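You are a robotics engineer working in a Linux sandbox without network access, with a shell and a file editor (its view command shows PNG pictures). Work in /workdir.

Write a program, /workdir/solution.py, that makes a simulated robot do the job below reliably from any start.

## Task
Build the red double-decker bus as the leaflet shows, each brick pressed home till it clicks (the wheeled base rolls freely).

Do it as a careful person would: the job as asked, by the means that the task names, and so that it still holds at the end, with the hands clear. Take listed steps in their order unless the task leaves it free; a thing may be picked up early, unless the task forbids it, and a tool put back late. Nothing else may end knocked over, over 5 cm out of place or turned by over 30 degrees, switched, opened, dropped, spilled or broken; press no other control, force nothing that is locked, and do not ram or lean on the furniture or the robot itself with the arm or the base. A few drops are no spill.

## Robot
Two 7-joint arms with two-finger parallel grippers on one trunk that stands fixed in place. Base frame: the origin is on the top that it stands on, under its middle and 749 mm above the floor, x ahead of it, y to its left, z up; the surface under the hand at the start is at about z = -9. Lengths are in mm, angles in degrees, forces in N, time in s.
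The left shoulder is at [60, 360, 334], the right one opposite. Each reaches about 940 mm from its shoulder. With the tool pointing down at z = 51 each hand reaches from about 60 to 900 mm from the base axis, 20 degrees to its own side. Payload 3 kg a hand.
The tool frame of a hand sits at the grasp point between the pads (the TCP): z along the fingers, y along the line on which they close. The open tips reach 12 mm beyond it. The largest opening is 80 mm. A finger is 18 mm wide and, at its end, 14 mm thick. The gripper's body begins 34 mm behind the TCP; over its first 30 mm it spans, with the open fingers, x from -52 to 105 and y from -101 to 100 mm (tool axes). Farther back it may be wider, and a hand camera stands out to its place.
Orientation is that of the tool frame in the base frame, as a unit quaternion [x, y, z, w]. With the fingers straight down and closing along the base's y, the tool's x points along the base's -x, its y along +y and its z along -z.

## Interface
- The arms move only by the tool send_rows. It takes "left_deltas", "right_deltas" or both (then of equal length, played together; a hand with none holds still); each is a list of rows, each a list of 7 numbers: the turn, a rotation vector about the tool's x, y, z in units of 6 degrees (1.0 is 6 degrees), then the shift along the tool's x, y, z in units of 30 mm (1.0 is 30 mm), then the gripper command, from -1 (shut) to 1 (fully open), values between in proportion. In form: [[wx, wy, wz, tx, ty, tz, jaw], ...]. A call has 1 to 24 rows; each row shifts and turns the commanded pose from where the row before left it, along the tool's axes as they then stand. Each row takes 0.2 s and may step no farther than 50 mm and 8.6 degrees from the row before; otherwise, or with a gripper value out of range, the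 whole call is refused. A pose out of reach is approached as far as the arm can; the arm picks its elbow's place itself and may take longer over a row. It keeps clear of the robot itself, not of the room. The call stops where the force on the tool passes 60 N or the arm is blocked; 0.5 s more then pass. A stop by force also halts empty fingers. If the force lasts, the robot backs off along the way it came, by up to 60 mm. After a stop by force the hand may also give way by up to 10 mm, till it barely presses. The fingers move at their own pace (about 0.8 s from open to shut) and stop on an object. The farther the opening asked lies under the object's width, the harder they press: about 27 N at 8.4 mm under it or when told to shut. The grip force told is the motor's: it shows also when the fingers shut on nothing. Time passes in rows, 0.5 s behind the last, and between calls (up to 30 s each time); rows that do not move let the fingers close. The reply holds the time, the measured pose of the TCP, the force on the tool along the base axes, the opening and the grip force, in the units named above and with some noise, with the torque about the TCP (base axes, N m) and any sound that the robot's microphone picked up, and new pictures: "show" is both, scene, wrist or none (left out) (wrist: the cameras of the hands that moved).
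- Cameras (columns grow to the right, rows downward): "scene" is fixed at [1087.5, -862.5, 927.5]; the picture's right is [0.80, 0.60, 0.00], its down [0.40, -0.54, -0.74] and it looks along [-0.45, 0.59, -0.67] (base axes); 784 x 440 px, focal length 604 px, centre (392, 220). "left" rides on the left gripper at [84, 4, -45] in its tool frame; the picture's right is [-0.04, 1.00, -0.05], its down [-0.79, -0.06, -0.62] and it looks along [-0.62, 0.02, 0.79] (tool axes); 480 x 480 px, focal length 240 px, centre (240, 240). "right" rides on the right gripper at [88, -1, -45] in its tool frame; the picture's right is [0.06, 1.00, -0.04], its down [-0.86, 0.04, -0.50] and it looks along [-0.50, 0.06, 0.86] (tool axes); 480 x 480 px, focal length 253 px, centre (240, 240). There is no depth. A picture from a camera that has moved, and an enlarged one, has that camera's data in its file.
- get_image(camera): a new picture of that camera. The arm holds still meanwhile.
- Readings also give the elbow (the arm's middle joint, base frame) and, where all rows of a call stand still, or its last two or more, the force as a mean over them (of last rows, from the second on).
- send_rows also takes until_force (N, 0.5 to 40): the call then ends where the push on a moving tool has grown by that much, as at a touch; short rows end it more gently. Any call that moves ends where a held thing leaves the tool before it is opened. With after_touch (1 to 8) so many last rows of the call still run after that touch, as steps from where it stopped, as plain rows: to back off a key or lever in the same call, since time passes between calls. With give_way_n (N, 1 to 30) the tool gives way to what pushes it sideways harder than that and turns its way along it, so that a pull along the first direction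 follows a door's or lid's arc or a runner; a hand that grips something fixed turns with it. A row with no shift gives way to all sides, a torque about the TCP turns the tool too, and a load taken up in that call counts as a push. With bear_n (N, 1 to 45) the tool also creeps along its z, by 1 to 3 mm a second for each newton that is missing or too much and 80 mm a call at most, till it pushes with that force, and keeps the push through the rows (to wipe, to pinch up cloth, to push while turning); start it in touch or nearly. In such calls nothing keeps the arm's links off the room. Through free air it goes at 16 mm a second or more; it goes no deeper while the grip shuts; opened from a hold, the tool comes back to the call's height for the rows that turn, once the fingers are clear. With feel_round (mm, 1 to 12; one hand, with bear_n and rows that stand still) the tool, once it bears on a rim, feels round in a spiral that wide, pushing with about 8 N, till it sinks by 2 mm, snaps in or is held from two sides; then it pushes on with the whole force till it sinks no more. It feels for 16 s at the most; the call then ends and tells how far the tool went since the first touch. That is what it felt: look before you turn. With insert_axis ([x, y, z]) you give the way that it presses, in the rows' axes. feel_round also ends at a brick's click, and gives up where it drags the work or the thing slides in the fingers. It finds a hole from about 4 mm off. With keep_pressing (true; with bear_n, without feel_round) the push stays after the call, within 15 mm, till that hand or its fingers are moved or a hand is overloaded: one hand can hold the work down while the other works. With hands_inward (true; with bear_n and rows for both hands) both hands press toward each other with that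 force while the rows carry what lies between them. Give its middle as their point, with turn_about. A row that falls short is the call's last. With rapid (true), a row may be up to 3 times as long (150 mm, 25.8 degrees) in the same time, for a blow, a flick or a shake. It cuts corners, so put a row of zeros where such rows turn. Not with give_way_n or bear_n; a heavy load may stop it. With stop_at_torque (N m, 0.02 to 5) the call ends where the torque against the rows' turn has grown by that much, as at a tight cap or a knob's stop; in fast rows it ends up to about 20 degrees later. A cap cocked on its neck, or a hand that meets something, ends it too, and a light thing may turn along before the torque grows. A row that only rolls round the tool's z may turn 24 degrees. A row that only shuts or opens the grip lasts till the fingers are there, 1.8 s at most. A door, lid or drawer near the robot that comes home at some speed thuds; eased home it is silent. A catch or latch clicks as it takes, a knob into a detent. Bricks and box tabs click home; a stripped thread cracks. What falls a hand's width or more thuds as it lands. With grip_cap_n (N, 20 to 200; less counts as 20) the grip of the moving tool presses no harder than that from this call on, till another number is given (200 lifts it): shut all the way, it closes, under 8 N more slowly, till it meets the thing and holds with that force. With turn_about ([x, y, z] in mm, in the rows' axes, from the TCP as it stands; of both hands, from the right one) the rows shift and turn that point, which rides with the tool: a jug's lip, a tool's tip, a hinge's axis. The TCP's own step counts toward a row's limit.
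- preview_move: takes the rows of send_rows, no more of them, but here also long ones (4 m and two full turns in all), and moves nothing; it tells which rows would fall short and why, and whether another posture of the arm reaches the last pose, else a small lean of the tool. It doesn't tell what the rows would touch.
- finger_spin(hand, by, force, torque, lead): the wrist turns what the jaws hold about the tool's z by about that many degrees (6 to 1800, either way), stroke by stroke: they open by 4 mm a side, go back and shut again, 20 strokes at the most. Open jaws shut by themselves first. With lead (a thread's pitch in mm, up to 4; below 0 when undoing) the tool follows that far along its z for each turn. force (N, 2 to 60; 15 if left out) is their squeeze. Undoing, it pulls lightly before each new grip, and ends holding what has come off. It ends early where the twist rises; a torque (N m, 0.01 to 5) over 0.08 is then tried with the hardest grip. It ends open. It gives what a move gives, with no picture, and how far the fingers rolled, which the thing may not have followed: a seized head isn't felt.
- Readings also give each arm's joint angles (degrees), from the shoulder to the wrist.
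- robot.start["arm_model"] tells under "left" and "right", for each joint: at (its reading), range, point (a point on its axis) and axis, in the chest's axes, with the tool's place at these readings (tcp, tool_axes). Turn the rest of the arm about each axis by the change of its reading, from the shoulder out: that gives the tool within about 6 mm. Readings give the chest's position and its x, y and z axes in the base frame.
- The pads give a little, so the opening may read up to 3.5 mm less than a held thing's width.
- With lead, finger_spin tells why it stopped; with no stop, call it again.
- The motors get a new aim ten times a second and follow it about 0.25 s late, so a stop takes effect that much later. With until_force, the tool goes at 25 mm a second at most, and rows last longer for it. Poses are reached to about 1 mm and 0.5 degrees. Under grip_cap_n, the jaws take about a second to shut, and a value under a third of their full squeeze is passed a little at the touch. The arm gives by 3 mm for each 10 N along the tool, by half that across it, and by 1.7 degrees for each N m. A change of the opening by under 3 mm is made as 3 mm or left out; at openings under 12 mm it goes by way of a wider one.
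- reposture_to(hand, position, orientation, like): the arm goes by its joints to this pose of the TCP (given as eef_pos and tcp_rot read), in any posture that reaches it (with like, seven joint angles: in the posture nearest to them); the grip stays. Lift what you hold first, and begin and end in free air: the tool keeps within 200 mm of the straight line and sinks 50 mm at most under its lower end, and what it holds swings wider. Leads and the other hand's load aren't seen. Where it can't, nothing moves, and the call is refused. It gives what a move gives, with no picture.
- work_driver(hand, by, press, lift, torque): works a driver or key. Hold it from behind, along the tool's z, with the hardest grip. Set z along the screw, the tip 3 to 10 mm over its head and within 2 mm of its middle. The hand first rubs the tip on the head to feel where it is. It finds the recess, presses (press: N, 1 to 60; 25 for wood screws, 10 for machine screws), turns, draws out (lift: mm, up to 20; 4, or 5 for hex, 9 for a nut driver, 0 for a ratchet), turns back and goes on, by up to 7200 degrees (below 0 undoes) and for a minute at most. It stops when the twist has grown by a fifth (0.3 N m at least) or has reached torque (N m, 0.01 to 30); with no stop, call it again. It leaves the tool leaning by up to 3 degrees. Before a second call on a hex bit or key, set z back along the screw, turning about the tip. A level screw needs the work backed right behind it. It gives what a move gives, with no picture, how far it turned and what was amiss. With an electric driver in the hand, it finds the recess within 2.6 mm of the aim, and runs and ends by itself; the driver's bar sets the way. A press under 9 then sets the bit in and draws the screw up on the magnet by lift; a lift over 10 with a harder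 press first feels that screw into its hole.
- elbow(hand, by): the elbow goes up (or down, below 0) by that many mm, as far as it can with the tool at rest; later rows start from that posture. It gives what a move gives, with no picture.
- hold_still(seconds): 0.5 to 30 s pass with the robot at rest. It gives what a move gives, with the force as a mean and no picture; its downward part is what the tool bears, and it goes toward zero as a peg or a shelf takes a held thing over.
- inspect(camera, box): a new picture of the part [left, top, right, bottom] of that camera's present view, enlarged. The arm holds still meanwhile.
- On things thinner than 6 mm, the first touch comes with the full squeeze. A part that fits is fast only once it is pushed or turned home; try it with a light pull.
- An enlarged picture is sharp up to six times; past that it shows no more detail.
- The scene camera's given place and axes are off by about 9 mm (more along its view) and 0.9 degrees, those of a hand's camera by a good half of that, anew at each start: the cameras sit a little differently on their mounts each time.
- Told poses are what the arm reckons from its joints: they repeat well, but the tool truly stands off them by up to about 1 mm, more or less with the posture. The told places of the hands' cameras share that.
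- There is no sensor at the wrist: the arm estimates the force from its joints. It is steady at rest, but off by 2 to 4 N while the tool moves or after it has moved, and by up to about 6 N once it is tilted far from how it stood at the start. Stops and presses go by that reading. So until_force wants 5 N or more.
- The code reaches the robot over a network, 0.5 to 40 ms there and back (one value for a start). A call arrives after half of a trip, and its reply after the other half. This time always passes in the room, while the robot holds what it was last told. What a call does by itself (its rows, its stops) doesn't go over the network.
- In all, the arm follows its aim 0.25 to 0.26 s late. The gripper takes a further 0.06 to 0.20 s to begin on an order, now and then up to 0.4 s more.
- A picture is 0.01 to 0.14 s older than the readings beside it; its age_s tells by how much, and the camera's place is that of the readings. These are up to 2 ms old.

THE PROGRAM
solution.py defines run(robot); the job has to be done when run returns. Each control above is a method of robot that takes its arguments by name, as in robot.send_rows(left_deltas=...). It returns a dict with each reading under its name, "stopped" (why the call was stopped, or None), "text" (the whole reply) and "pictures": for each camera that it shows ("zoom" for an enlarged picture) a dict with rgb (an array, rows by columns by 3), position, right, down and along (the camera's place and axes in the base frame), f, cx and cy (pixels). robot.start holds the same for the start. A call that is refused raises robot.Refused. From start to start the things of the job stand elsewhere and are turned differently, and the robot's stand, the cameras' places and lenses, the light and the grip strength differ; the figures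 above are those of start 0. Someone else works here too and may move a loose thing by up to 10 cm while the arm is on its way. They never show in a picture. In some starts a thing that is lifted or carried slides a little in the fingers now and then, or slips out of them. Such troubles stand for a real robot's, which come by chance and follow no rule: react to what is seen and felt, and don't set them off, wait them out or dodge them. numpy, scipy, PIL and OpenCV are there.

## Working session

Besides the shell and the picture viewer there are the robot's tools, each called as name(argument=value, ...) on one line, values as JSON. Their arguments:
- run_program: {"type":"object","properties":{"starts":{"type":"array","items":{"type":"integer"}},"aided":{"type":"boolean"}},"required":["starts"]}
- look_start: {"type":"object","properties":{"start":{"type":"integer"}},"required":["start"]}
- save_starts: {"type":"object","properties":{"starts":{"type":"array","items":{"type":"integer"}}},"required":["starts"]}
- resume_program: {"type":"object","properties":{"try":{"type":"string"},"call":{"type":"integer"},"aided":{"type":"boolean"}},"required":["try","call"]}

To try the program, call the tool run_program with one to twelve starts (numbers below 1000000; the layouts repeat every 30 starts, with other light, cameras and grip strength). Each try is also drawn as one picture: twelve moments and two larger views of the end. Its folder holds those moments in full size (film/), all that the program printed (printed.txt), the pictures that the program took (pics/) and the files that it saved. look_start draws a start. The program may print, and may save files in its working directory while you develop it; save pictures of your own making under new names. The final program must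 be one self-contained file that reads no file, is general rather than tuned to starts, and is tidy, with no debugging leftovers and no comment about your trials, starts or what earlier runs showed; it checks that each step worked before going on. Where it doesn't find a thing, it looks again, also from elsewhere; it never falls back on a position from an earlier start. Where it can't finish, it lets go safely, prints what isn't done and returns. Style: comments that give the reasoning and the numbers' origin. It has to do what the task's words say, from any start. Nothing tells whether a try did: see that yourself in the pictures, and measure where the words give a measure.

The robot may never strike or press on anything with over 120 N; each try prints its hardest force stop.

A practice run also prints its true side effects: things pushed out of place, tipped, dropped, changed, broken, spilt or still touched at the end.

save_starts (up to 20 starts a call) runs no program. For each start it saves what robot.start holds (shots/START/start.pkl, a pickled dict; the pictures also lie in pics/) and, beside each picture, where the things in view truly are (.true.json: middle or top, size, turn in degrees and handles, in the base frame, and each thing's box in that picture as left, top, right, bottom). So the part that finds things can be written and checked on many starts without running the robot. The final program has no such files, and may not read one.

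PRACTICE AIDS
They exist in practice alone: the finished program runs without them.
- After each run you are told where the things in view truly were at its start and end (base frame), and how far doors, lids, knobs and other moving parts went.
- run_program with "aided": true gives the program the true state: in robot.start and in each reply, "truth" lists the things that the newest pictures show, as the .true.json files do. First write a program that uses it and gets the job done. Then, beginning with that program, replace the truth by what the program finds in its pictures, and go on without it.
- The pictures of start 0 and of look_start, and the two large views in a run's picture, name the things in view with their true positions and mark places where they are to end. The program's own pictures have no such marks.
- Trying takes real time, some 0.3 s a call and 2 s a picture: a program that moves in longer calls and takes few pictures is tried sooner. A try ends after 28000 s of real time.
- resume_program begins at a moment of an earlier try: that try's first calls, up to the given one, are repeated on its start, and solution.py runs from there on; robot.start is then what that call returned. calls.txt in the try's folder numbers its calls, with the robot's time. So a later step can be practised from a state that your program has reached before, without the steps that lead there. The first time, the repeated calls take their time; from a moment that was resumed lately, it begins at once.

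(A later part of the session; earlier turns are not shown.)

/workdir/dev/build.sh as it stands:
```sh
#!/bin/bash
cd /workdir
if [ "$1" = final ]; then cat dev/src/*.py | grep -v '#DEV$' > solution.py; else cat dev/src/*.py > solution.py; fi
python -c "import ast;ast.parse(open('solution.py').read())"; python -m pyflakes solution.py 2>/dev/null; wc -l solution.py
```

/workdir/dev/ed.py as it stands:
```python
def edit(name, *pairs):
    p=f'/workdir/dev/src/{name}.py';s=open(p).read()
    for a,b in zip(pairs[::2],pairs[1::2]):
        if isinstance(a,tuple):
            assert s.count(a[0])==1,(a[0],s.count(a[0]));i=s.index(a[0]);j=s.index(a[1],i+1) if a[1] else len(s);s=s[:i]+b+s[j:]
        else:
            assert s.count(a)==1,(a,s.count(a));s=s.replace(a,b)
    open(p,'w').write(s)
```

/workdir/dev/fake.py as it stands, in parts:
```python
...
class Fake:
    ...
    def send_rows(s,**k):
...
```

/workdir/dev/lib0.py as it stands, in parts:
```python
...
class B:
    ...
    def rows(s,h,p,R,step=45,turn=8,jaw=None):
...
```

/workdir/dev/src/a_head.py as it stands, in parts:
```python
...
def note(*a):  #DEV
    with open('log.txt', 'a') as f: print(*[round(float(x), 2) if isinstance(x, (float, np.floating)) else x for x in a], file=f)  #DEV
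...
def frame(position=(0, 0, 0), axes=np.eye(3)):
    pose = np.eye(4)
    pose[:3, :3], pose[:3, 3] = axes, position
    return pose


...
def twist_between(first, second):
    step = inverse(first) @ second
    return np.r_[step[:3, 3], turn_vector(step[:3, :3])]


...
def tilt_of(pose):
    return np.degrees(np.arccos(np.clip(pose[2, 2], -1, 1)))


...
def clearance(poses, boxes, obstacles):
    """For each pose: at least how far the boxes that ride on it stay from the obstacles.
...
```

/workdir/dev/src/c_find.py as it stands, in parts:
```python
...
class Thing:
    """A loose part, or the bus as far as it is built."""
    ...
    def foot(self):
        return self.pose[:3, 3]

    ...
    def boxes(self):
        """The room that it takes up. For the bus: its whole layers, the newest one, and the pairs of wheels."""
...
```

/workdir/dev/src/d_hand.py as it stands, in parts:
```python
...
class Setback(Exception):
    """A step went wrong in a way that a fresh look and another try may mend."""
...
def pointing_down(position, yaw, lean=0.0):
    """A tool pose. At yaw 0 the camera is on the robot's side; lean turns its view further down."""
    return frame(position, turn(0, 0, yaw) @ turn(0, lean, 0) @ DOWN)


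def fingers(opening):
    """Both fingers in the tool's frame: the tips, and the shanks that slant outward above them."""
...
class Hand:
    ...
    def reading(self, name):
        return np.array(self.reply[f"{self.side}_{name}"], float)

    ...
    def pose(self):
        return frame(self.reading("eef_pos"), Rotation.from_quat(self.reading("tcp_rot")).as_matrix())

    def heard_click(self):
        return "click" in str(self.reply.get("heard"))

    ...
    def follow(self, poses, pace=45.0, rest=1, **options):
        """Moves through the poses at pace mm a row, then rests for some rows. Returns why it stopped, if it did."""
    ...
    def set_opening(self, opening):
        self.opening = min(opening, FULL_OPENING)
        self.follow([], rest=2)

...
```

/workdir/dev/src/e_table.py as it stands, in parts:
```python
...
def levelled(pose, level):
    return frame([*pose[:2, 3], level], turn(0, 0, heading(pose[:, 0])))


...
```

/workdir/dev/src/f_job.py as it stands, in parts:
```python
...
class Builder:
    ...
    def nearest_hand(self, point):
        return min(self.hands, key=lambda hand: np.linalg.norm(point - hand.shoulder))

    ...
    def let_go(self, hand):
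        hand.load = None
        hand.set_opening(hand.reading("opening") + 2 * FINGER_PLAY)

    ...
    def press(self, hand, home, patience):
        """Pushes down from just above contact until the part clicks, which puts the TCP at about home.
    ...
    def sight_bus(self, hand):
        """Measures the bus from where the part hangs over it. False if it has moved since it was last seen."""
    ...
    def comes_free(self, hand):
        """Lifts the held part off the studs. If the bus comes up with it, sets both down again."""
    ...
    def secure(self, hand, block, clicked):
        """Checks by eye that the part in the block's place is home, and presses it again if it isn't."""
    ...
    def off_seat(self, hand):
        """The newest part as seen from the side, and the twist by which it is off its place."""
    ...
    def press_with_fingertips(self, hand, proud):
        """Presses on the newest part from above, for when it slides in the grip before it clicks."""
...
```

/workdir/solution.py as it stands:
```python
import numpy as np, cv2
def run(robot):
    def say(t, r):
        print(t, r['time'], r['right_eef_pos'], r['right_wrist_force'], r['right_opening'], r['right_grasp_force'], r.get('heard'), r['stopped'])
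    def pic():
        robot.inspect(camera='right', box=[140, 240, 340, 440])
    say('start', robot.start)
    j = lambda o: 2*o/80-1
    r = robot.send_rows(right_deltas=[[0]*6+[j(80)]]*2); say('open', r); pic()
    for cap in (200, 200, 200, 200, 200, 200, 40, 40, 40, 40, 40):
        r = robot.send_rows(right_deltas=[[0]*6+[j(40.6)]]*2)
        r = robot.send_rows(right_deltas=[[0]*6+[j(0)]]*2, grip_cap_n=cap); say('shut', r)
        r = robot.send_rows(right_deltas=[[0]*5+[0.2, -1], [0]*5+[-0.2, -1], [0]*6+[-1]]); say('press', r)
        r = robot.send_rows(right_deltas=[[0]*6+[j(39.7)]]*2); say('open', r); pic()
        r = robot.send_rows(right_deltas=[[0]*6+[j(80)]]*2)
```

```bash
cd /workdir/dev; cat > e.py <<'EOF'
from ed import edit
edit('d_hand',
'''FULL_OPENING = 80.0
''','''FULL_OPENING = 80.0
GRIP_CAP = 48.0        # enough to press a part home; a harder grip digs the pads into its walls
''',
'''        self.bus_level = None         # the height at which this hand last saw the bus stand
''','''        self.bus_level = None         # the height at which this hand last saw the bus stand
        self.clicks = 0               # heard while it moved, less the pops of parts coming loose again
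''',
'''    def heard_click(self):
        return "click" in str(self.reply.get("heard"))
''','''    def receive(self, reply):
        self.reply, sounds = reply, str(reply.get("heard"))
        self.clicks += sounds.count("click") - sounds.count("pop")
        if self.reply.get('heard'): note('      heard', self.reply['heard'], self.reply['time'])  #DEV
''',
'''                self.reply = self.robot.send_rows(**{f"{self.side}_deltas": rows[first:first + 24]}, **options)
                if self.reply.get('heard'): note('      heard', self.reply['heard'], self.reply['time'])  #DEV
''','''                self.receive(self.robot.send_rows(**{f"{self.side}_deltas": rows[first:first + 24]}, **options))
''',
'''                self.reply = self.robot.reposture_to(
''','''                self.receive(self.robot.reposture_to(
''',
'''                    like=(joints + (upright - joints) * step / steps).tolist())
''','''                    like=(joints + (upright - joints) * step / steps).tolist()))
''',
'''        self.follow([], rest=2)
''','''        self.follow([], rest=2, grip_cap_n=GRIP_CAP)
''')
edit('e_table',
'''def resting(thing):
''','''def standing(pose, level):
    """The bus's pose without the error in its tilt, unless it truly tilts, by 4 degrees, with wheels off the mat."""
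    return levelled(pose, level) if tilt_of(pose) < 3 else pose


def resting(thing):
''')
edit('f_job',
'''    def put_down(self, hand, pose):
''','''    def leave_on_bus(self, hand):
        """Lets go, and opens wide if there is room: a part may cling to a pad until that moves well away."""
        table = self.table
        self.let_go(hand)
        if clearance(hand.pose[None], fingers(FULL_OPENING), [table.board, *table.boxes(table.bus)])[0] > 3:
            hand.set_opening(FULL_OPENING)

    def put_down(self, hand, pose):
''',
'''                self.let_go(hand)
                raise Setback(f"the {part.kind} sticks''','''                self.leave_on_bus(hand)
                raise Setback(f"the {part.kind} sticks''',
'''        Returns whether the part went onto the studs and whether it clicked, and leaves the hand at
        rest where it got to. A part that merely stands on the studs is pressed with patience newtons
        at most: if it slipped in under the full force, it would strike home hard.
''','''        Returns whether the part went onto the studs, and leaves the hand at rest where it got to.
        A part that merely stands on the studs is pressed with patience newtons at most: if it
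        slipped in under the full force, it would strike home hard.
''',
'''        lead, force, entered, clicked = np.zeros(3), np.zeros(3), False, False
        entry = home[2] + ENTERED
''','''        lead, force, entered, clicked = np.zeros(3), np.zeros(3), False, False
        entry, clicks = home[2] + ENTERED, hand.clicks
''',
'''hand.pose[2, 3] < entry, hand.heard_click()
''','''hand.pose[2, 3] < entry, hand.clicks > clicks
''',
'''            if why:
                return entered, clicked
        hand.follow([frame(-lead) @ hand.aim], pace=5)
        return entered, clicked or hand.heard_click()
''','''            if why:
                return entered or clicked
        hand.follow([frame(-lead) @ hand.aim], pace=5)
        return entered or hand.clicks > clicks
''',
'''        """Sets the held part on its studs and presses it. Returns whether it clicked; the fingers are still shut."""
''','''        """Sets the held part on its studs and presses it. The fingers stay shut."""
''',
'''                entered, clicked = self.press(hand, goal[:3, 3], patience=23)
                note('   pressed', *shift, 'click', clicked, entered, twist_between(goal, hand.pose), hand.reading('wrist_force'))  #DEV
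                if entered or clicked or not self.comes_free(hand) and self.sight_bus(hand):
                    return clicked
''','''                entered = self.press(hand, goal[:3, 3], patience=23)
                note('   pressed', *shift, 'click', hand.clicks > 0, entered, twist_between(goal, hand.pose), hand.reading('wrist_force'))  #DEV
                if entered or not self.comes_free(hand) and self.sight_bus(hand):
                    return
''',
'''            clicked = self.fit(hand, block)
            self.let_go(hand)
            self.secure(hand, block, clicked or hand.heard_click())
''','''            for each in self.hands:
                each.clicks = 0
            self.fit(hand, block)
            self.leave_on_bus(hand)
            self.secure(hand, block)
''',
'''self.secure(self.nearest_hand(seat), block, clicked=False)''','''self.secure(self.nearest_hand(seat), block)''',
'''    def secure(self, hand, block, clicked):
        """Checks by eye that the part''','''    def secure(self, hand, block):
        """Checks by eye and ear that the part''',
'''                part, off = self.off_seat(hand)
''','''                part, off = self.off_seat(hand)
                clicked = sum(each.clicks for each in self.hands) > 0
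''',
'''                clicked |= self.press_with_fingertips(hand, off[2])
''','''                self.press_with_fingertips(hand, off[2])
''',
'''Thing(tuple(older), levelled(bus.pose, self.table.level))''','''Thing(tuple(older), standing(bus.pose, self.table.level))''',
'''np.array([levelled(bus.pose, bus.foot[2]) @ pointing_down(spot''','''np.array([standing(bus.pose, bus.foot[2]) @ pointing_down(spot''',
'''        return self.press(hand, home[:3, 3], patience=32)[1]
''','''        self.press(hand, home[:3, 3], patience=32)
''')
EOF
PYTHONPATH=. python e.py; grep -n "heard_click" src/*.py; ./build.sh
```

```text
1972 solution.py
```

run_program(starts=[840017,120001,450008,600015,500,501,502,503,504,505,506,507])

```text
start 840017: the program ran to its end; ended at 858 s after 560 calls; force stops 0; side effects: none; picture: runs/033_start840017/film.png
truly, at the start (base frame, mm): black wheeled base middle [442.0, -170.0, 23.0], turned -57.0 degrees; red two-by-four brick middle [628.0, -555.0, 17.0], turned 125.0 degrees; red two-by-four brick middle [644.0, -321.0, 17.0], turned -179.0 degrees; yellow two-by-two brick middle [564.0, -250.0, 17.0], turned 168.0 degrees; black two-by-two brick middle [456.0, -466.0, 17.0], turned -22.0 degrees; light blue two-by-four brick middle [630.0, -9.0, 17.0], turned 106.0 degrees; light blue two-by-four brick middle [498.0, -570.0, 17.0], turned 156.0 degrees; white two-by-three building plate middle [745.0, -342.0, 11.0], turned 22.0 degrees; white two-by-four building plate middle [732.0, -424.0, 11.0], turned 117.0 degrees; white two-by-three building plate middle [700.0, -201.0, 11.0], turned -17.0 degrees; red two-by-four brick middle [420.0, -22.0, 17.0], turned 117.0 degrees; red two-by-four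 brick middle [403.0, 44.0, 17.0], turned 26.0 degrees; black two-by-two brick middle [512.0, -298.0, 17.0], turned 47.0 degrees; light blue two-by-four brick middle [626.0, -394.0, 17.0], turned 175.0 degrees; red two-by-two brick middle [750.0, -521.0, 17.0], turned 167.0 degrees; light blue two-by-four brick middle [568.0, -82.0, 17.0], turned 1.0 degrees
truly, at the end (base frame, mm): black wheeled base middle [444.0, -169.0, 23.0], turned -91.0 degrees; red two-by-four brick middle [444.0, -153.0, 94.0], turned -91.0 degrees; red two-by-four brick middle [443.0, -217.0, 94.0], turned -91.0 degrees; yellow two-by-two brick middle [445.0, -105.0, 49.0], turned 89.0 degrees; black two-by-two brick middle [445.0, -105.0, 94.0], turned -1.0 degrees; light blue two-by-four brick middle [445.0, -121.0, 68.0], turned 89.0 degrees; light blue two-by-four brick middle [445.0, -121.0, 113.0], turned -91.0 degrees; white two-by-three building plate middle [445.0, -113.0, 81.0], turned 89.0 degrees; white two-by-four building plate middle [444.0, -169.0, 81.0], turned 89.0 degrees; white two-by-three building plate middle [443.0, -225.0, 81.0], turned 89.0 degrees; red two-by-four brick middle [443.0, -217.0, 49.0], turned 89.0 degrees; red two-by-four brick middle [444.0, -153.0, 49.0], turned 89.0 degrees; black two-by-two brick middle [443.0, -233.0, 68.0], turned 89.0 degrees; light blue two-by-four brick middle [443.0, -217.0, 113.0], turned -91.0 degrees; red two-by-two brick middle [444.0, -169.0, 113.0], turned -91.0 degrees; light blue two-by-four brick middle [444.0, -185.0, 68.0], turned -91.0 degrees
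Setback: the red 2x4 brick isn't where it was
The bus is built.

start 120001: the program ran to its end; ended at 768 s after 498 calls; force stops 0; side effects: none; picture: runs/033_start120001/film.png
truly, at the start (base frame, mm): black wheeled base middle [437.0, 139.0, 26.0], turned -83.0 degrees; red two-by-four brick middle [485.0, 319.0, 20.0], turned 59.0 degrees; red two-by-four brick middle [348.0, -224.0, 20.0], turned 11.0 degrees; yellow two-by-two brick middle [339.0, -288.0, 20.0], turned -59.0 degrees; black two-by-two brick middle [594.0, 66.0, 20.0], turned -140.0 degrees; light blue two-by-four brick middle [729.0, 334.0, 17.0], turned 35.0 degrees; light blue two-by-four brick middle [416.0, -326.0, 20.0], turned -39.0 degrees; white two-by-three building plate middle [573.0, -352.0, 13.0], turned 70.0 degrees; white two-by-four building plate middle [662.0, -156.0, 13.0], turned 136.0 degrees; white two-by-three building plate middle [479.0, -331.0, 13.0], turned -4.0 degrees; red two-by-four brick middle [634.0, -332.0, 20.0], turned -144.0 degrees; red two-by-four brick middle [691.0, 102.0, 20.0], turned -23.0 degrees; black two-by-two brick middle [499.0, -108.0, 20.0], turned 38.0 degrees; light blue two-by-four brick middle [522.0, -41.0, 20.0], turned 142.0 degrees; red two-by-two brick middle [640.0, 5.0, 20.0], turned 59.0 degrees; light blue two-by-four brick middle [545.0, -218.0, 20.0], turned 114.0 degrees
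truly, at the end (base frame, mm): black wheeled base middle [434.0, 124.0, 26.0], turned -99.0 degrees; red two-by-four brick middle [427.0, 76.0, 52.0], turned 81.0 degrees; red two-by-four brick middle [427.0, 76.0, 97.0], turned 81.0 degrees; yellow two-by-two brick middle [445.0, 187.0, 52.0], turned -9.0 degrees; black two-by-two brick middle [424.0, 60.0, 71.0], turned 171.0 degrees; light blue two-by-four brick middle [442.0, 171.0, 71.0], turned -99.0 degrees; light blue two-by-four brick middle [442.0, 171.0, 116.0], turned 81.0 degrees; white two-by-three building plate middle [443.0, 179.0, 84.0], turned 81.0 degrees; white two-by-four building plate middle [434.0, 124.0, 84.0], turned 81.0 degrees; white two-by-three building plate middle [425.0, 68.0, 84.0], turned 81.0 degrees; red two-by-four brick middle [437.0, 139.0, 97.0], turned -99.0 degrees; red two-by-four brick middle [437.0, 139.0, 52.0], turned -99.0 degrees; black two-by-two brick middle [445.0, 187.0, 97.0], turned 81.0 degrees; light blue two-by-four brick middle [432.0, 108.0, 71.0], turned 81.0 degrees; red two-by-two brick middle [434.0, 124.0, 116.0], turned 81.0 degrees; light blue two-by-four brick middle [426.0, 76.0, 116.0], turned 81.0 degrees
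The bus is built.

start 450008: the program ran to its end; ended at 841 s after 583 calls; force stops 0; side effects: none; picture: runs/033_start450008/film.png
truly, at the start (base frame, mm): black wheeled base middle [472.0, 138.0, 21.0], turned 94.0 degrees; red two-by-four brick middle [587.0, 268.0, 15.0], turned -169.0 degrees; red two-by-four brick middle [428.0, -155.0, 15.0], turned 89.0 degrees; yellow two-by-two brick middle [565.0, -313.0, 15.0], turned -73.0 degrees; black two-by-two brick middle [366.0, -72.0, 15.0], turned -74.0 degrees; light blue two-by-four brick middle [683.0, 260.0, 15.0], turned 23.0 degrees; light blue two-by-four brick middle [341.0, -261.0, 15.0], turned -128.0 degrees; white two-by-three building plate middle [600.0, -388.0, 8.0], turned 129.0 degrees; white two-by-four building plate middle [512.0, -377.0, 8.0], turned -122.0 degrees; white two-by-three building plate middle [536.0, -115.0, 8.0], turned -60.0 degrees; red two-by-four brick middle [550.0, 55.0, 15.0], turned 160.0 degrees; red two-by-four brick middle [659.0, -100.0, 15.0], turned 97.0 degrees; black two-by-two brick middle [615.0, -172.0, 15.0], turned 179.0 degrees; light blue two-by-four brick middle [432.0, -344.0, 15.0], turned 152.0 degrees; red two-by-two brick middle [576.0, -44.0, 15.0], turned -21.0 degrees; light blue two-by-four brick middle [495.0, -235.0, 15.0], turned 79.0 degrees
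truly, at the end (base frame, mm): black wheeled base middle [476.0, 129.0, 21.0], turned 95.0 degrees; red two-by-four brick middle [480.0, 81.0, 47.0], turned 95.0 degrees; red two-by-four brick middle [474.0, 145.0, 92.0], turned 95.0 degrees; yellow two-by-two brick middle [470.0, 192.0, 47.0], turned 5.0 degrees; black two-by-two brick middle [481.0, 65.0, 66.0], turned -175.0 degrees; light blue two-by-four brick middle [477.0, 113.0, 66.0], turned -85.0 degrees; light blue two-by-four brick middle [479.0, 81.0, 111.0], turned -85.0 degrees; white two-by-three building plate middle [471.0, 184.0, 79.0], turned 95.0 degrees; white two-by-four building plate middle [475.0, 129.0, 79.0], turned -85.0 degrees; white two-by-three building plate middle [480.0, 73.0, 79.0], turned -85.0 degrees; red two-by-four brick middle [474.0, 145.0, 47.0], turned -85.0 degrees; red two-by-four brick middle [479.0, 81.0, 92.0], turned 95.0 degrees; black two-by-two brick middle [470.0, 192.0, 92.0], turned -175.0 degrees; light blue two-by-four brick middle [471.0, 176.0, 111.0], turned -85.0 degrees; red two-by-two brick middle [475.0, 129.0, 111.0], turned 5.0 degrees; light blue two-by-four brick middle [472.0, 176.0, 66.0], turned 95.0 degrees
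Setback: the blue 2x4 brick slipped out of the fingers
The bus is built.

start 600015: the program ran to its end; ended at 908 s after 625 calls; force stops 0; side effects: none; picture: runs/033_start600015/film.png
truly, at the start (base frame, mm): black wheeled base middle [421.0, 28.0, 20.0], turned -153.0 degrees; red two-by-four brick middle [718.0, -152.0, 14.0], turned -136.0 degrees; red two-by-four brick middle [466.0, -367.0, 14.0], turned 18.0 degrees; yellow two-by-two brick middle [564.0, -236.0, 14.0], turned 92.0 degrees; black two-by-two brick middle [521.0, -24.0, 14.0], turned 179.0 degrees; light blue two-by-four brick middle [629.0, 195.0, 14.0], turned -26.0 degrees; light blue two-by-four brick middle [560.0, -329.0, 14.0], turned -20.0 degrees; white two-by-three building plate middle [582.0, -171.0, 7.0], turned -172.0 degrees; white two-by-four building plate middle [645.0, -284.0, 7.0], turned -82.0 degrees; white two-by-three building plate middle [653.0, -72.0, 7.0], turned -50.0 degrees; red two-by-four brick middle [549.0, 327.0, 14.0], turned -78.0 degrees; red two-by-four brick middle [441.0, -287.0, 14.0], turned -83.0 degrees; black two-by-two brick middle [450.0, 278.0, 14.0], turned -12.0 degrees; light blue two-by-four brick middle [466.0, -119.0, 14.0], turned -155.0 degrees; red two-by-two brick middle [505.0, -153.0, 14.0], turned 102.0 degrees; light blue two-by-four brick middle [372.0, 203.0, 14.0], turned 16.0 degrees
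truly, at the end (base frame, mm): black wheeled base middle [396.0, 102.0, 20.0], turned -79.0 degrees; red two-by-four brick middle [393.0, 117.0, 46.0], turned -79.0 degrees; red two-by-four brick middle [393.0, 117.0, 91.0], turned 101.0 degrees; yellow two-by-two brick middle [384.0, 164.0, 46.0], turned 101.0 degrees; black two-by-two brick middle [409.0, 39.0, 65.0], turned -169.0 degrees; light blue two-by-four brick middle [405.0, 54.0, 110.0], turned -79.0 degrees; light blue two-by-four brick middle [387.0, 149.0, 110.0], turned 101.0 degrees; white two-by-three building plate middle [385.0, 156.0, 78.0], turned -79.0 degrees; white two-by-four building plate middle [396.0, 102.0, 78.0], turned -79.0 degrees; white two-by-three building plate middle [407.0, 47.0, 78.0], turned -79.0 degrees; red two-by-four brick middle [406.0, 55.0, 46.0], turned -79.0 degrees; red two-by-four brick middle [405.0, 54.0, 91.0], turned -79.0 degrees; black two-by-two brick middle [383.0, 164.0, 91.0], turned 11.0 degrees; light blue two-by-four brick middle [387.0, 149.0, 65.0], turned -79.0 degrees; red two-by-two brick middle [396.0, 102.0, 110.0], turned 101.0 degrees; light blue two-by-four brick middle [399.0, 86.0, 65.0], turned -79.0 degrees
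Setback: the yellow 2x2 brick isn't where it was
The bus is built.

start 500: the program ran to its end; ended at 747 s after 487 calls; force stops 0; side effects: none; picture: runs/033_start500/film.png
truly, at the start (base frame, mm): black wheeled base middle [535.0, 79.0, 25.0], turned -9.0 degrees; red two-by-four brick middle [477.0, -171.0, 19.0], turned -109.0 degrees; red two-by-four brick middle [370.0, -111.0, 19.0], turned 171.0 degrees; yellow two-by-two brick middle [483.0, 223.0, 19.0], turned 15.0 degrees; black two-by-two brick middle [594.0, -256.0, 19.0], turned 43.0 degrees; light blue two-by-four brick middle [733.0, 304.0, 19.0], turned -122.0 degrees; light blue two-by-four brick middle [320.0, -295.0, 19.0], turned -135.0 degrees; white two-by-three building plate middle [583.0, -318.0, 12.0], turned -18.0 degrees; white two-by-four building plate middle [521.0, -283.0, 12.0], turned 21.0 degrees; white two-by-three building plate middle [611.0, -156.0, 12.0], turned 94.0 degrees; red two-by-four brick middle [538.0, 320.0, 19.0], turned 163.0 degrees; red two-by-four brick middle [715.0, 227.0, 19.0], turned -149.0 degrees; black two-by-two brick middle [377.0, -248.0, 19.0], turned -131.0 degrees; light blue two-by-four brick middle [458.0, -263.0, 19.0], turned 83.0 degrees; red two-by-two brick middle [402.0, 185.0, 19.0], turned -142.0 degrees; light blue two-by-four brick middle [553.0, -29.0, 19.0], turned -120.0 degrees
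truly, at the end (base frame, mm): black wheeled base middle [510.0, 31.0, 25.0], turned -11.0 degrees; red two-by-four brick middle [495.0, 34.0, 51.0], turned -11.0 degrees; red two-by-four brick middle [557.0, 22.0, 51.0], turned -11.0 degrees; yellow two-by-two brick middle [448.0, 44.0, 51.0], turned -101.0 degrees; black two-by-two brick middle [573.0, 18.0, 70.0], turned -12.0 degrees; light blue two-by-four brick middle [557.0, 22.0, 115.0], turned -12.0 degrees; light blue two-by-four brick middle [463.0, 41.0, 115.0], turned 169.0 degrees; white two-by-three building plate middle [455.0, 42.0, 83.0], turned 169.0 degrees; white two-by-four building plate middle [510.0, 31.0, 83.0], turned 169.0 degrees; white two-by-three building plate middle [565.0, 20.0, 83.0], turned -12.0 degrees; red two-by-four brick middle [495.0, 34.0, 96.0], turned -12.0 degrees; red two-by-four brick middle [557.0, 22.0, 96.0], turned 168.0 degrees; black two-by-two brick middle [448.0, 44.0, 96.0], turned -11.0 degrees; light blue two-by-four brick middle [463.0, 41.0, 70.0], turned 169.0 degrees; red two-by-two brick middle [510.0, 31.0, 115.0], turned -102.0 degrees; light blue two-by-four brick middle [526.0, 28.0, 70.0], turned 169.0 degrees
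The bus is built.

start 501: the program ran to its end; ended at 1021 s after 695 calls; force stops 0; side effects: none; picture: runs/033_start501/film.png
truly, at the start (base frame, mm): black wheeled base middle [421.0, -21.0, 26.0], turned -88.0 degrees; red two-by-four brick middle [509.0, -275.0, 19.0], turned -106.0 degrees; red two-by-four brick middle [489.0, 176.0, 19.0], turned -102.0 degrees; yellow two-by-two brick middle [541.0, -33.0, 19.0], turned -36.0 degrees; black two-by-two brick middle [658.0, 109.0, 19.0], turned 96.0 degrees; light blue two-by-four brick middle [399.0, -290.0, 19.0], turned 80.0 degrees; light blue two-by-four brick middle [573.0, -428.0, 16.0], turned 69.0 degrees; white two-by-three building plate middle [680.0, -387.0, 13.0], turned -155.0 degrees; white two-by-four building plate middle [576.0, -345.0, 13.0], turned 13.0 degrees; white two-by-three building plate middle [676.0, -279.0, 13.0], turned 169.0 degrees; red two-by-four brick middle [629.0, -206.0, 19.0], turned -12.0 degrees; red two-by-four brick middle [552.0, 43.0, 19.0], turned -106.0 degrees; black two-by-two brick middle [540.0, -173.0, 19.0], turned -160.0 degrees; light blue two-by-four brick middle [631.0, -56.0, 19.0], turned 1.0 degrees; red two-by-two brick middle [407.0, -209.0, 19.0], turned -166.0 degrees; light blue two-by-four brick middle [691.0, 254.0, 19.0], turned 137.0 degrees
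truly, at the end (base frame, mm): black wheeled base middle [449.0, -21.0, 26.0], turned -92.0 degrees; red two-by-four brick middle [449.0, -5.0, 96.0], turned -92.0 degrees; red two-by-four brick middle [447.0, -69.0, 96.0], turned -92.0 degrees; yellow two-by-two brick middle [452.0, 43.0, 51.0], turned -92.0 degrees; black two-by-two brick middle [451.0, 43.0, 96.0], turned 88.0 degrees; light blue two-by-four brick middle [447.0, -69.0, 115.0], turned 88.0 degrees; light blue two-by-four brick middle [451.0, 27.0, 70.0], turned 88.0 degrees; white two-by-three building plate middle [451.0, 35.0, 83.0], turned -93.0 degrees; white two-by-four building plate middle [449.0, -21.0, 83.0], turned 88.0 degrees; white two-by-three building plate middle [447.0, -77.0, 83.0], turned -92.0 degrees; red two-by-four brick middle [450.0, -5.0, 51.0], turned 88.0 degrees; red two-by-four brick middle [447.0, -69.0, 51.0], turned -92.0 degrees; black two-by-two brick middle [446.0, -85.0, 70.0], turned 178.0 degrees; light blue two-by-four brick middle [448.0, -37.0, 70.0], turned 88.0 degrees; red two-by-two brick middle [449.0, -21.0, 115.0], turned 178.0 degrees; light blue two-by-four brick middle [451.0, 27.0, 115.0], turned 88.0 degrees
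Setback: the red 2x4 brick isn't where it was
Setback: the red 2x4 brick slipped out of the fingers
The bus is built.

start 502: the program ran to its end; ended at 1002 s after 677 calls; force stops 0; side effects: none; picture: runs/033_start502/film.png
truly, at the start (base frame, mm): black wheeled base middle [523.0, 299.0, 20.0], turned -69.0 degrees; red two-by-four brick middle [502.0, -105.0, 13.0], turned -23.0 degrees; red two-by-four brick middle [404.0, -165.0, 13.0], turned 174.0 degrees; yellow two-by-two brick middle [448.0, -240.0, 13.0], turned -68.0 degrees; black two-by-two brick middle [367.0, -313.0, 13.0], turned 85.0 degrees; light blue two-by-four brick middle [731.0, 380.0, 4.0], turned -83.0 degrees; light blue two-by-four brick middle [552.0, -312.0, 13.0], turned 82.0 degrees; white two-by-three building plate middle [427.0, -87.0, 7.0], turned -49.0 degrees; white two-by-four building plate middle [680.0, -117.0, 7.0], turned 106.0 degrees; white two-by-three building plate middle [594.0, -225.0, 7.0], turned -123.0 degrees; red two-by-four brick middle [658.0, 57.0, 13.0], turned 132.0 degrees; red two-by-four brick middle [525.0, 180.0, 13.0], turned 15.0 degrees; black two-by-two brick middle [447.0, 46.0, 13.0], turned 99.0 degrees; light blue two-by-four brick middle [383.0, -249.0, 13.0], turned -160.0 degrees; red two-by-two brick middle [520.0, -16.0, 13.0], turned 99.0 degrees; light blue two-by-four brick middle [592.0, -158.0, 13.0], turned -30.0 degrees
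truly, at the end (base frame, mm): black wheeled base middle [491.0, 155.0, 20.0], turned -84.0 degrees; red two-by-four brick middle [496.0, 107.0, 90.0], turned -84.0 degrees; red two-by-four brick middle [489.0, 171.0, 90.0], turned -84.0 degrees; yellow two-by-two brick middle [485.0, 218.0, 45.0], turned 6.0 degrees; black two-by-two brick middle [484.0, 218.0, 90.0], turned 96.0 degrees; light blue two-by-four brick middle [493.0, 139.0, 64.0], turned -84.0 degrees; light blue two-by-four brick middle [486.0, 203.0, 109.0], turned 96.0 degrees; white two-by-three building plate middle [497.0, 99.0, 77.0], turned -84.0 degrees; white two-by-four building plate middle [491.0, 155.0, 77.0], turned 96.0 degrees; white two-by-three building plate middle [485.0, 211.0, 77.0], turned -84.0 degrees; red two-by-four brick middle [490.0, 171.0, 45.0], turned 96.0 degrees; red two-by-four brick middle [497.0, 107.0, 45.0], turned -84.0 degrees; black two-by-two brick middle [498.0, 91.0, 64.0], turned 96.0 degrees; light blue two-by-four brick middle [496.0, 107.0, 109.0], turned -84.0 degrees; red two-by-two brick middle [491.0, 155.0, 109.0], turned 96.0 degrees; light blue two-by-four brick middle [486.0, 203.0, 64.0], turned -84.0 degrees
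Setback: the left hand didn't get where it was sent (stopped in row 9 (left hand): the held thing left the tool; the commanded pose is now the measured one)
Setback: the red 2x4 brick slipped out of the fingers
Setback: the red 2x4 brick isn't where it was
Setback: the black 2x10 base met something as it was put down
The bus is built.

start 503: the program ran to its end; ended at 847 s after 574 calls; force stops 0; side effects: none; picture: runs/033_start503/film.png
truly, at the start (base frame, mm): black wheeled base middle [475.0, 74.0, 22.0], turned -86.0 degrees; red two-by-four brick middle [696.0, 33.0, 15.0], turned -20.0 degrees; red two-by-four brick middle [646.0, -398.0, 11.0], turned 57.0 degrees; yellow two-by-two brick middle [336.0, -297.0, 15.0], turned -17.0 degrees; black two-by-two brick middle [413.0, -246.0, 15.0], turned -80.0 degrees; light blue two-by-four brick middle [551.0, -148.0, 15.0], turned 164.0 degrees; light blue two-by-four brick middle [671.0, -142.0, 15.0], turned -136.0 degrees; white two-by-three building plate middle [378.0, -125.0, 9.0], turned -130.0 degrees; white two-by-four building plate middle [570.0, -347.0, 9.0], turned 54.0 degrees; white two-by-three building plate middle [616.0, -259.0, 9.0], turned 75.0 degrees; red two-by-four brick middle [734.0, 226.0, 15.0], turned -105.0 degrees; red two-by-four brick middle [485.0, -328.0, 15.0], turned -146.0 degrees; black two-by-two brick middle [542.0, 1.0, 15.0], turned -43.0 degrees; light blue two-by-four brick middle [567.0, 302.0, 15.0], turned -15.0 degrees; red two-by-two brick middle [422.0, 171.0, 15.0], turned 165.0 degrees; light blue two-by-four brick middle [483.0, 251.0, 15.0], turned -50.0 degrees
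truly, at the end (base frame, mm): black wheeled base middle [473.0, 36.0, 22.0], turned -129.0 degrees; red two-by-four brick middle [443.0, -1.0, 47.0], turned -129.0 degrees; red two-by-four brick middle [483.0, 48.0, 47.0], turned 51.0 degrees; yellow two-by-two brick middle [513.0, 86.0, 47.0], turned 141.0 degrees; black two-by-two brick middle [513.0, 86.0, 92.0], turned -129.0 degrees; light blue two-by-four brick middle [503.0, 73.0, 67.0], turned -129.0 degrees; light blue two-by-four brick middle [503.0, 73.0, 111.0], turned -129.0 degrees; white two-by-three building plate middle [438.0, -7.0, 79.0], turned 51.0 degrees; white two-by-four building plate middle [473.0, 36.0, 79.0], turned 51.0 degrees; white two-by-three building plate middle [508.0, 79.0, 79.0], turned 51.0 degrees; red two-by-four brick middle [483.0, 48.0, 92.0], turned 51.0 degrees; red two-by-four brick middle [443.0, -1.0, 92.0], turned 51.0 degrees; black two-by-two brick middle [433.0, -14.0, 67.0], turned -39.0 degrees; light blue two-by-four brick middle [443.0, -1.0, 111.0], turned -129.0 degrees; red two-by-two brick middle [473.0, 36.0, 111.0], turned 141.0 degrees; light blue two-by-four brick middle [463.0, 24.0, 67.0], turned -129.0 degrees
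The bus is built.

start 504: the program ran to its end; ended at 911 s after 603 calls; force stops 0; side effects: none; picture: runs/033_start504/film.png
truly, at the start (base frame, mm): black wheeled base middle [426.0, 170.0, 23.0], turned -105.0 degrees; red two-by-four brick middle [635.0, -321.0, 13.0], turned -87.0 degrees; red two-by-four brick middle [483.0, -357.0, 16.0], turned 172.0 degrees; yellow two-by-two brick middle [515.0, -133.0, 16.0], turned 70.0 degrees; black two-by-two brick middle [451.0, -181.0, 16.0], turned 68.0 degrees; light blue two-by-four brick middle [538.0, 339.0, 16.0], turned 103.0 degrees; light blue two-by-four brick middle [347.0, -322.0, 16.0], turned 172.0 degrees; white two-by-three building plate middle [355.0, -136.0, 10.0], turned -2.0 degrees; white two-by-four building plate middle [551.0, -356.0, 10.0], turned -93.0 degrees; white two-by-three building plate middle [636.0, -226.0, 10.0], turned -38.0 degrees; red two-by-four brick middle [604.0, -131.0, 16.0], turned -120.0 degrees; red two-by-four brick middle [665.0, 117.0, 16.0], turned -145.0 degrees; black two-by-two brick middle [405.0, 21.0, 16.0], turned 175.0 degrees; light blue two-by-four brick middle [306.0, -255.0, 16.0], turned 60.0 degrees; red two-by-two brick middle [469.0, -38.0, 16.0], turned -156.0 degrees; light blue two-by-four brick middle [723.0, 261.0, 16.0], turned 81.0 degrees
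truly, at the end (base frame, mm): black wheeled base middle [445.0, 150.0, 23.0], turned -100.0 degrees; red two-by-four brick middle [436.0, 103.0, 93.0], turned 80.0 degrees; red two-by-four brick middle [447.0, 166.0, 93.0], turned -100.0 degrees; yellow two-by-two brick middle [456.0, 213.0, 48.0], turned 80.0 degrees; black two-by-two brick middle [456.0, 213.0, 93.0], turned 80.0 degrees; light blue two-by-four brick middle [442.0, 135.0, 67.0], turned 80.0 degrees; light blue two-by-four brick middle [453.0, 198.0, 112.0], turned 80.0 degrees; white two-by-three building plate middle [435.0, 95.0, 80.0], turned 80.0 degrees; white two-by-four building plate middle [444.0, 150.0, 80.0], turned -100.0 degrees; white two-by-three building plate middle [454.0, 205.0, 80.0], turned -100.0 degrees; red two-by-four brick middle [436.0, 103.0, 48.0], turned -100.0 degrees; red two-by-four brick middle [447.0, 166.0, 48.0], turned -100.0 degrees; black two-by-two brick middle [433.0, 87.0, 67.0], turned 170.0 degrees; light blue two-by-four brick middle [436.0, 103.0, 112.0], turned 80.0 degrees; red two-by-two brick middle [444.0, 150.0, 112.0], turned 170.0 degrees; light blue two-by-four brick middle [453.0, 198.0, 67.0], turned -100.0 degrees
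The bus is built.

start 505: the program ran to its end; ended at 810 s after 550 calls; force stops 0; side effects: none; picture: runs/033_start505/film.png
truly, at the start (base frame, mm): black wheeled base middle [478.0, 28.0, 25.0], turned 104.0 degrees; red two-by-four brick middle [394.0, 69.0, 18.0], turned 116.0 degrees; red two-by-four brick middle [458.0, -351.0, 18.0], turned 53.0 degrees; yellow two-by-two brick middle [619.0, -24.0, 18.0], turned -50.0 degrees; black two-by-two brick middle [720.0, -126.0, 18.0], turned 113.0 degrees; light blue two-by-four brick middle [551.0, 110.0, 18.0], turned 10.0 degrees; light blue two-by-four brick middle [561.0, 257.0, 18.0], turned 159.0 degrees; white two-by-three building plate middle [629.0, -353.0, 12.0], turned 29.0 degrees; white two-by-four building plate middle [470.0, -234.0, 12.0], turned -99.0 degrees; white two-by-three building plate middle [757.0, -252.0, 12.0], turned -22.0 degrees; red two-by-four brick middle [654.0, -134.0, 18.0], turned -64.0 degrees; red two-by-four brick middle [525.0, -171.0, 18.0], turned -17.0 degrees; black two-by-two brick middle [426.0, -25.0, 18.0], turned -135.0 degrees; light blue two-by-four brick middle [558.0, -262.0, 18.0], turned 76.0 degrees; red two-by-two brick middle [503.0, -380.0, 18.0], turned -105.0 degrees; light blue two-by-four brick middle [463.0, 188.0, 18.0], turned -35.0 degrees
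truly, at the end (base frame, mm): black wheeled base middle [443.0, 27.0, 25.0], turned 99.0 degrees; red two-by-four brick middle [450.0, -21.0, 50.0], turned 99.0 degrees; red two-by-four brick middle [440.0, 43.0, 95.0], turned 99.0 degrees; yellow two-by-two brick middle [433.0, 90.0, 50.0], turned 9.0 degrees; black two-by-two brick middle [432.0, 90.0, 95.0], turned -171.0 degrees; light blue two-by-four brick middle [445.0, 11.0, 69.0], turned 99.0 degrees; light blue two-by-four brick middle [435.0, 74.0, 69.0], turned 99.0 degrees; white two-by-three building plate middle [434.0, 82.0, 82.0], turned 99.0 degrees; white two-by-four building plate middle [442.0, 27.0, 82.0], turned -81.0 degrees; white two-by-three building plate middle [451.0, -29.0, 82.0], turned 99.0 degrees; red two-by-four brick middle [450.0, -21.0, 95.0], turned -81.0 degrees; red two-by-four brick middle [440.0, 43.0, 50.0], turned 99.0 degrees; black two-by-two brick middle [452.0, -36.0, 69.0], turned -171.0 degrees; light blue two-by-four brick middle [435.0, 74.0, 114.0], turned 99.0 degrees; red two-by-two brick middle [442.0, 27.0, 114.0], turned -81.0 degrees; light blue two-by-four brick middle [450.0, -21.0, 114.0], turned -81.0 degrees
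The bus is built.

start 506: the program ran to its end; ended at 1088 s after 750 calls; force stops 1, the hardest at 60 N; side effects: none; picture: runs/033_start506/film.png
truly, at the start (base frame, mm): black wheeled base middle [414.0, 270.0, 26.0], turned -90.0 degrees; red two-by-four brick middle [666.0, -186.0, 20.0], turned -110.0 degrees; red two-by-four brick middle [523.0, -314.0, 20.0], turned -45.0 degrees; yellow two-by-two brick middle [431.0, -310.0, 20.0], turned 125.0 degrees; black two-by-two brick middle [471.0, -117.0, 20.0], turned 107.0 degrees; light blue two-by-four brick middle [729.0, 246.0, 20.0], turned -136.0 degrees; light blue two-by-four brick middle [417.0, -199.0, 20.0], turned 85.0 degrees; white two-by-three building plate middle [654.0, -94.0, 14.0], turned -31.0 degrees; white two-by-four building plate middle [591.0, -331.0, 14.0], turned -30.0 degrees; white two-by-three building plate middle [342.0, -213.0, 14.0], turned -104.0 degrees; red two-by-four brick middle [511.0, -46.0, 20.0], turned -69.0 degrees; red two-by-four brick middle [675.0, 25.0, 20.0], turned -51.0 degrees; black two-by-two brick middle [602.0, -16.0, 20.0], turned 166.0 degrees; light blue two-by-four brick middle [545.0, -175.0, 20.0], turned -165.0 degrees; red two-by-two brick middle [414.0, 2.0, 20.0], turned -131.0 degrees; light blue two-by-four brick middle [594.0, 117.0, 20.0], turned 45.0 degrees
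truly, at the end (base frame, mm): black wheeled base middle [486.0, 151.0, 26.0], turned 173.0 degrees; red two-by-four brick middle [438.0, 157.0, 97.0], turned 172.0 degrees; red two-by-four brick middle [502.0, 149.0, 97.0], turned 173.0 degrees; yellow two-by-two brick middle [549.0, 143.0, 52.0], turned 82.0 degrees; black two-by-two brick middle [549.0, 143.0, 97.0], turned -7.0 degrees; light blue two-by-four brick middle [533.0, 145.0, 71.0], turned -7.0 degrees; light blue two-by-four brick middle [533.0, 145.0, 116.0], turned -7.0 degrees; white two-by-three building plate middle [430.0, 158.0, 84.0], turned -8.0 degrees; white two-by-four building plate middle [486.0, 151.0, 84.0], turned 173.0 degrees; white two-by-three building plate middle [541.0, 144.0, 84.0], turned 173.0 degrees; red two-by-four brick middle [502.0, 149.0, 52.0], turned 173.0 degrees; red two-by-four brick middle [438.0, 157.0, 52.0], turned 172.0 degrees; black two-by-two brick middle [422.0, 159.0, 71.0], turned -98.0 degrees; light blue two-by-four brick middle [438.0, 157.0, 116.0], turned -7.0 degrees; red two-by-two brick middle [486.0, 151.0, 116.0], turned -7.0 degrees; light blue two-by-four brick middle [470.0, 153.0, 71.0], turned -7.0 degrees
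Setback: the red 2x4 brick slipped out of the fingers
Setback: the red 2x5 plate slipped out of the fingers
The bus is built.

start 507: the program ran to its end; ended at 841 s after 576 calls; force stops 1, the hardest at 60 N; side effects: none; picture: runs/033_start507/film.png
truly, at the start (base frame, mm): black wheeled base middle [378.0, 186.0, 27.0], turned 94.0 degrees; red two-by-four brick middle [624.0, -145.0, 21.0], turned -106.0 degrees; red two-by-four brick middle [569.0, 341.0, 21.0], turned 104.0 degrees; yellow two-by-two brick middle [574.0, 264.0, 21.0], turned -92.0 degrees; black two-by-two brick middle [557.0, -119.0, 21.0], turned 82.0 degrees; light blue two-by-four brick middle [507.0, 252.0, 21.0], turned 31.0 degrees; light blue two-by-four brick middle [421.0, -290.0, 21.0], turned -123.0 degrees; white two-by-three building plate middle [687.0, -219.0, 14.0], turned 149.0 degrees; white two-by-four building plate middle [615.0, -76.0, 14.0], turned 38.0 degrees; white two-by-three building plate middle [695.0, -136.0, 14.0], turned -34.0 degrees; red two-by-four brick middle [479.0, -90.0, 21.0], turned 113.0 degrees; red two-by-four brick middle [522.0, -171.0, 21.0], turned 125.0 degrees; black two-by-two brick middle [565.0, 22.0, 21.0], turned 37.0 degrees; light blue two-by-four brick middle [484.0, 170.0, 21.0], turned 165.0 degrees; red two-by-two brick middle [437.0, -170.0, 21.0], turned 109.0 degrees; light blue two-by-four brick middle [553.0, -291.0, 21.0], turned 141.0 degrees
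truly, at the end (base frame, mm): black wheeled base middle [425.0, 123.0, 27.0], turned 96.0 degrees; red two-by-four brick middle [423.0, 139.0, 97.0], turned -84.0 degrees; red two-by-four brick middle [430.0, 76.0, 53.0], turned 96.0 degrees; yellow two-by-two brick middle [419.0, 187.0, 53.0], turned -174.0 degrees; black two-by-two brick middle [418.0, 187.0, 97.0], turned 96.0 degrees; light blue two-by-four brick middle [427.0, 107.0, 72.0], turned 96.0 degrees; light blue two-by-four brick middle [430.0, 76.0, 117.0], turned -84.0 degrees; white two-by-three building plate middle [419.0, 179.0, 85.0], turned -84.0 degrees; white two-by-four building plate middle [425.0, 123.0, 85.0], turned 96.0 degrees; white two-by-three building plate middle [431.0, 68.0, 85.0], turned -84.0 degrees; red two-by-four brick middle [423.0, 139.0, 53.0], turned 96.0 degrees; red two-by-four brick middle [430.0, 76.0, 97.0], turned 96.0 degrees; black two-by-two brick middle [432.0, 60.0, 72.0], turned 6.0 degrees; light blue two-by-four brick middle [420.0, 171.0, 72.0], turned 96.0 degrees; red two-by-two brick middle [425.0, 123.0, 117.0], turned 96.0 degrees; light blue two-by-four brick middle [420.0, 171.0, 117.0], turned 96.0 degrees
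Setback: the red 2x4 brick isn't where it was
The bus is built.
```

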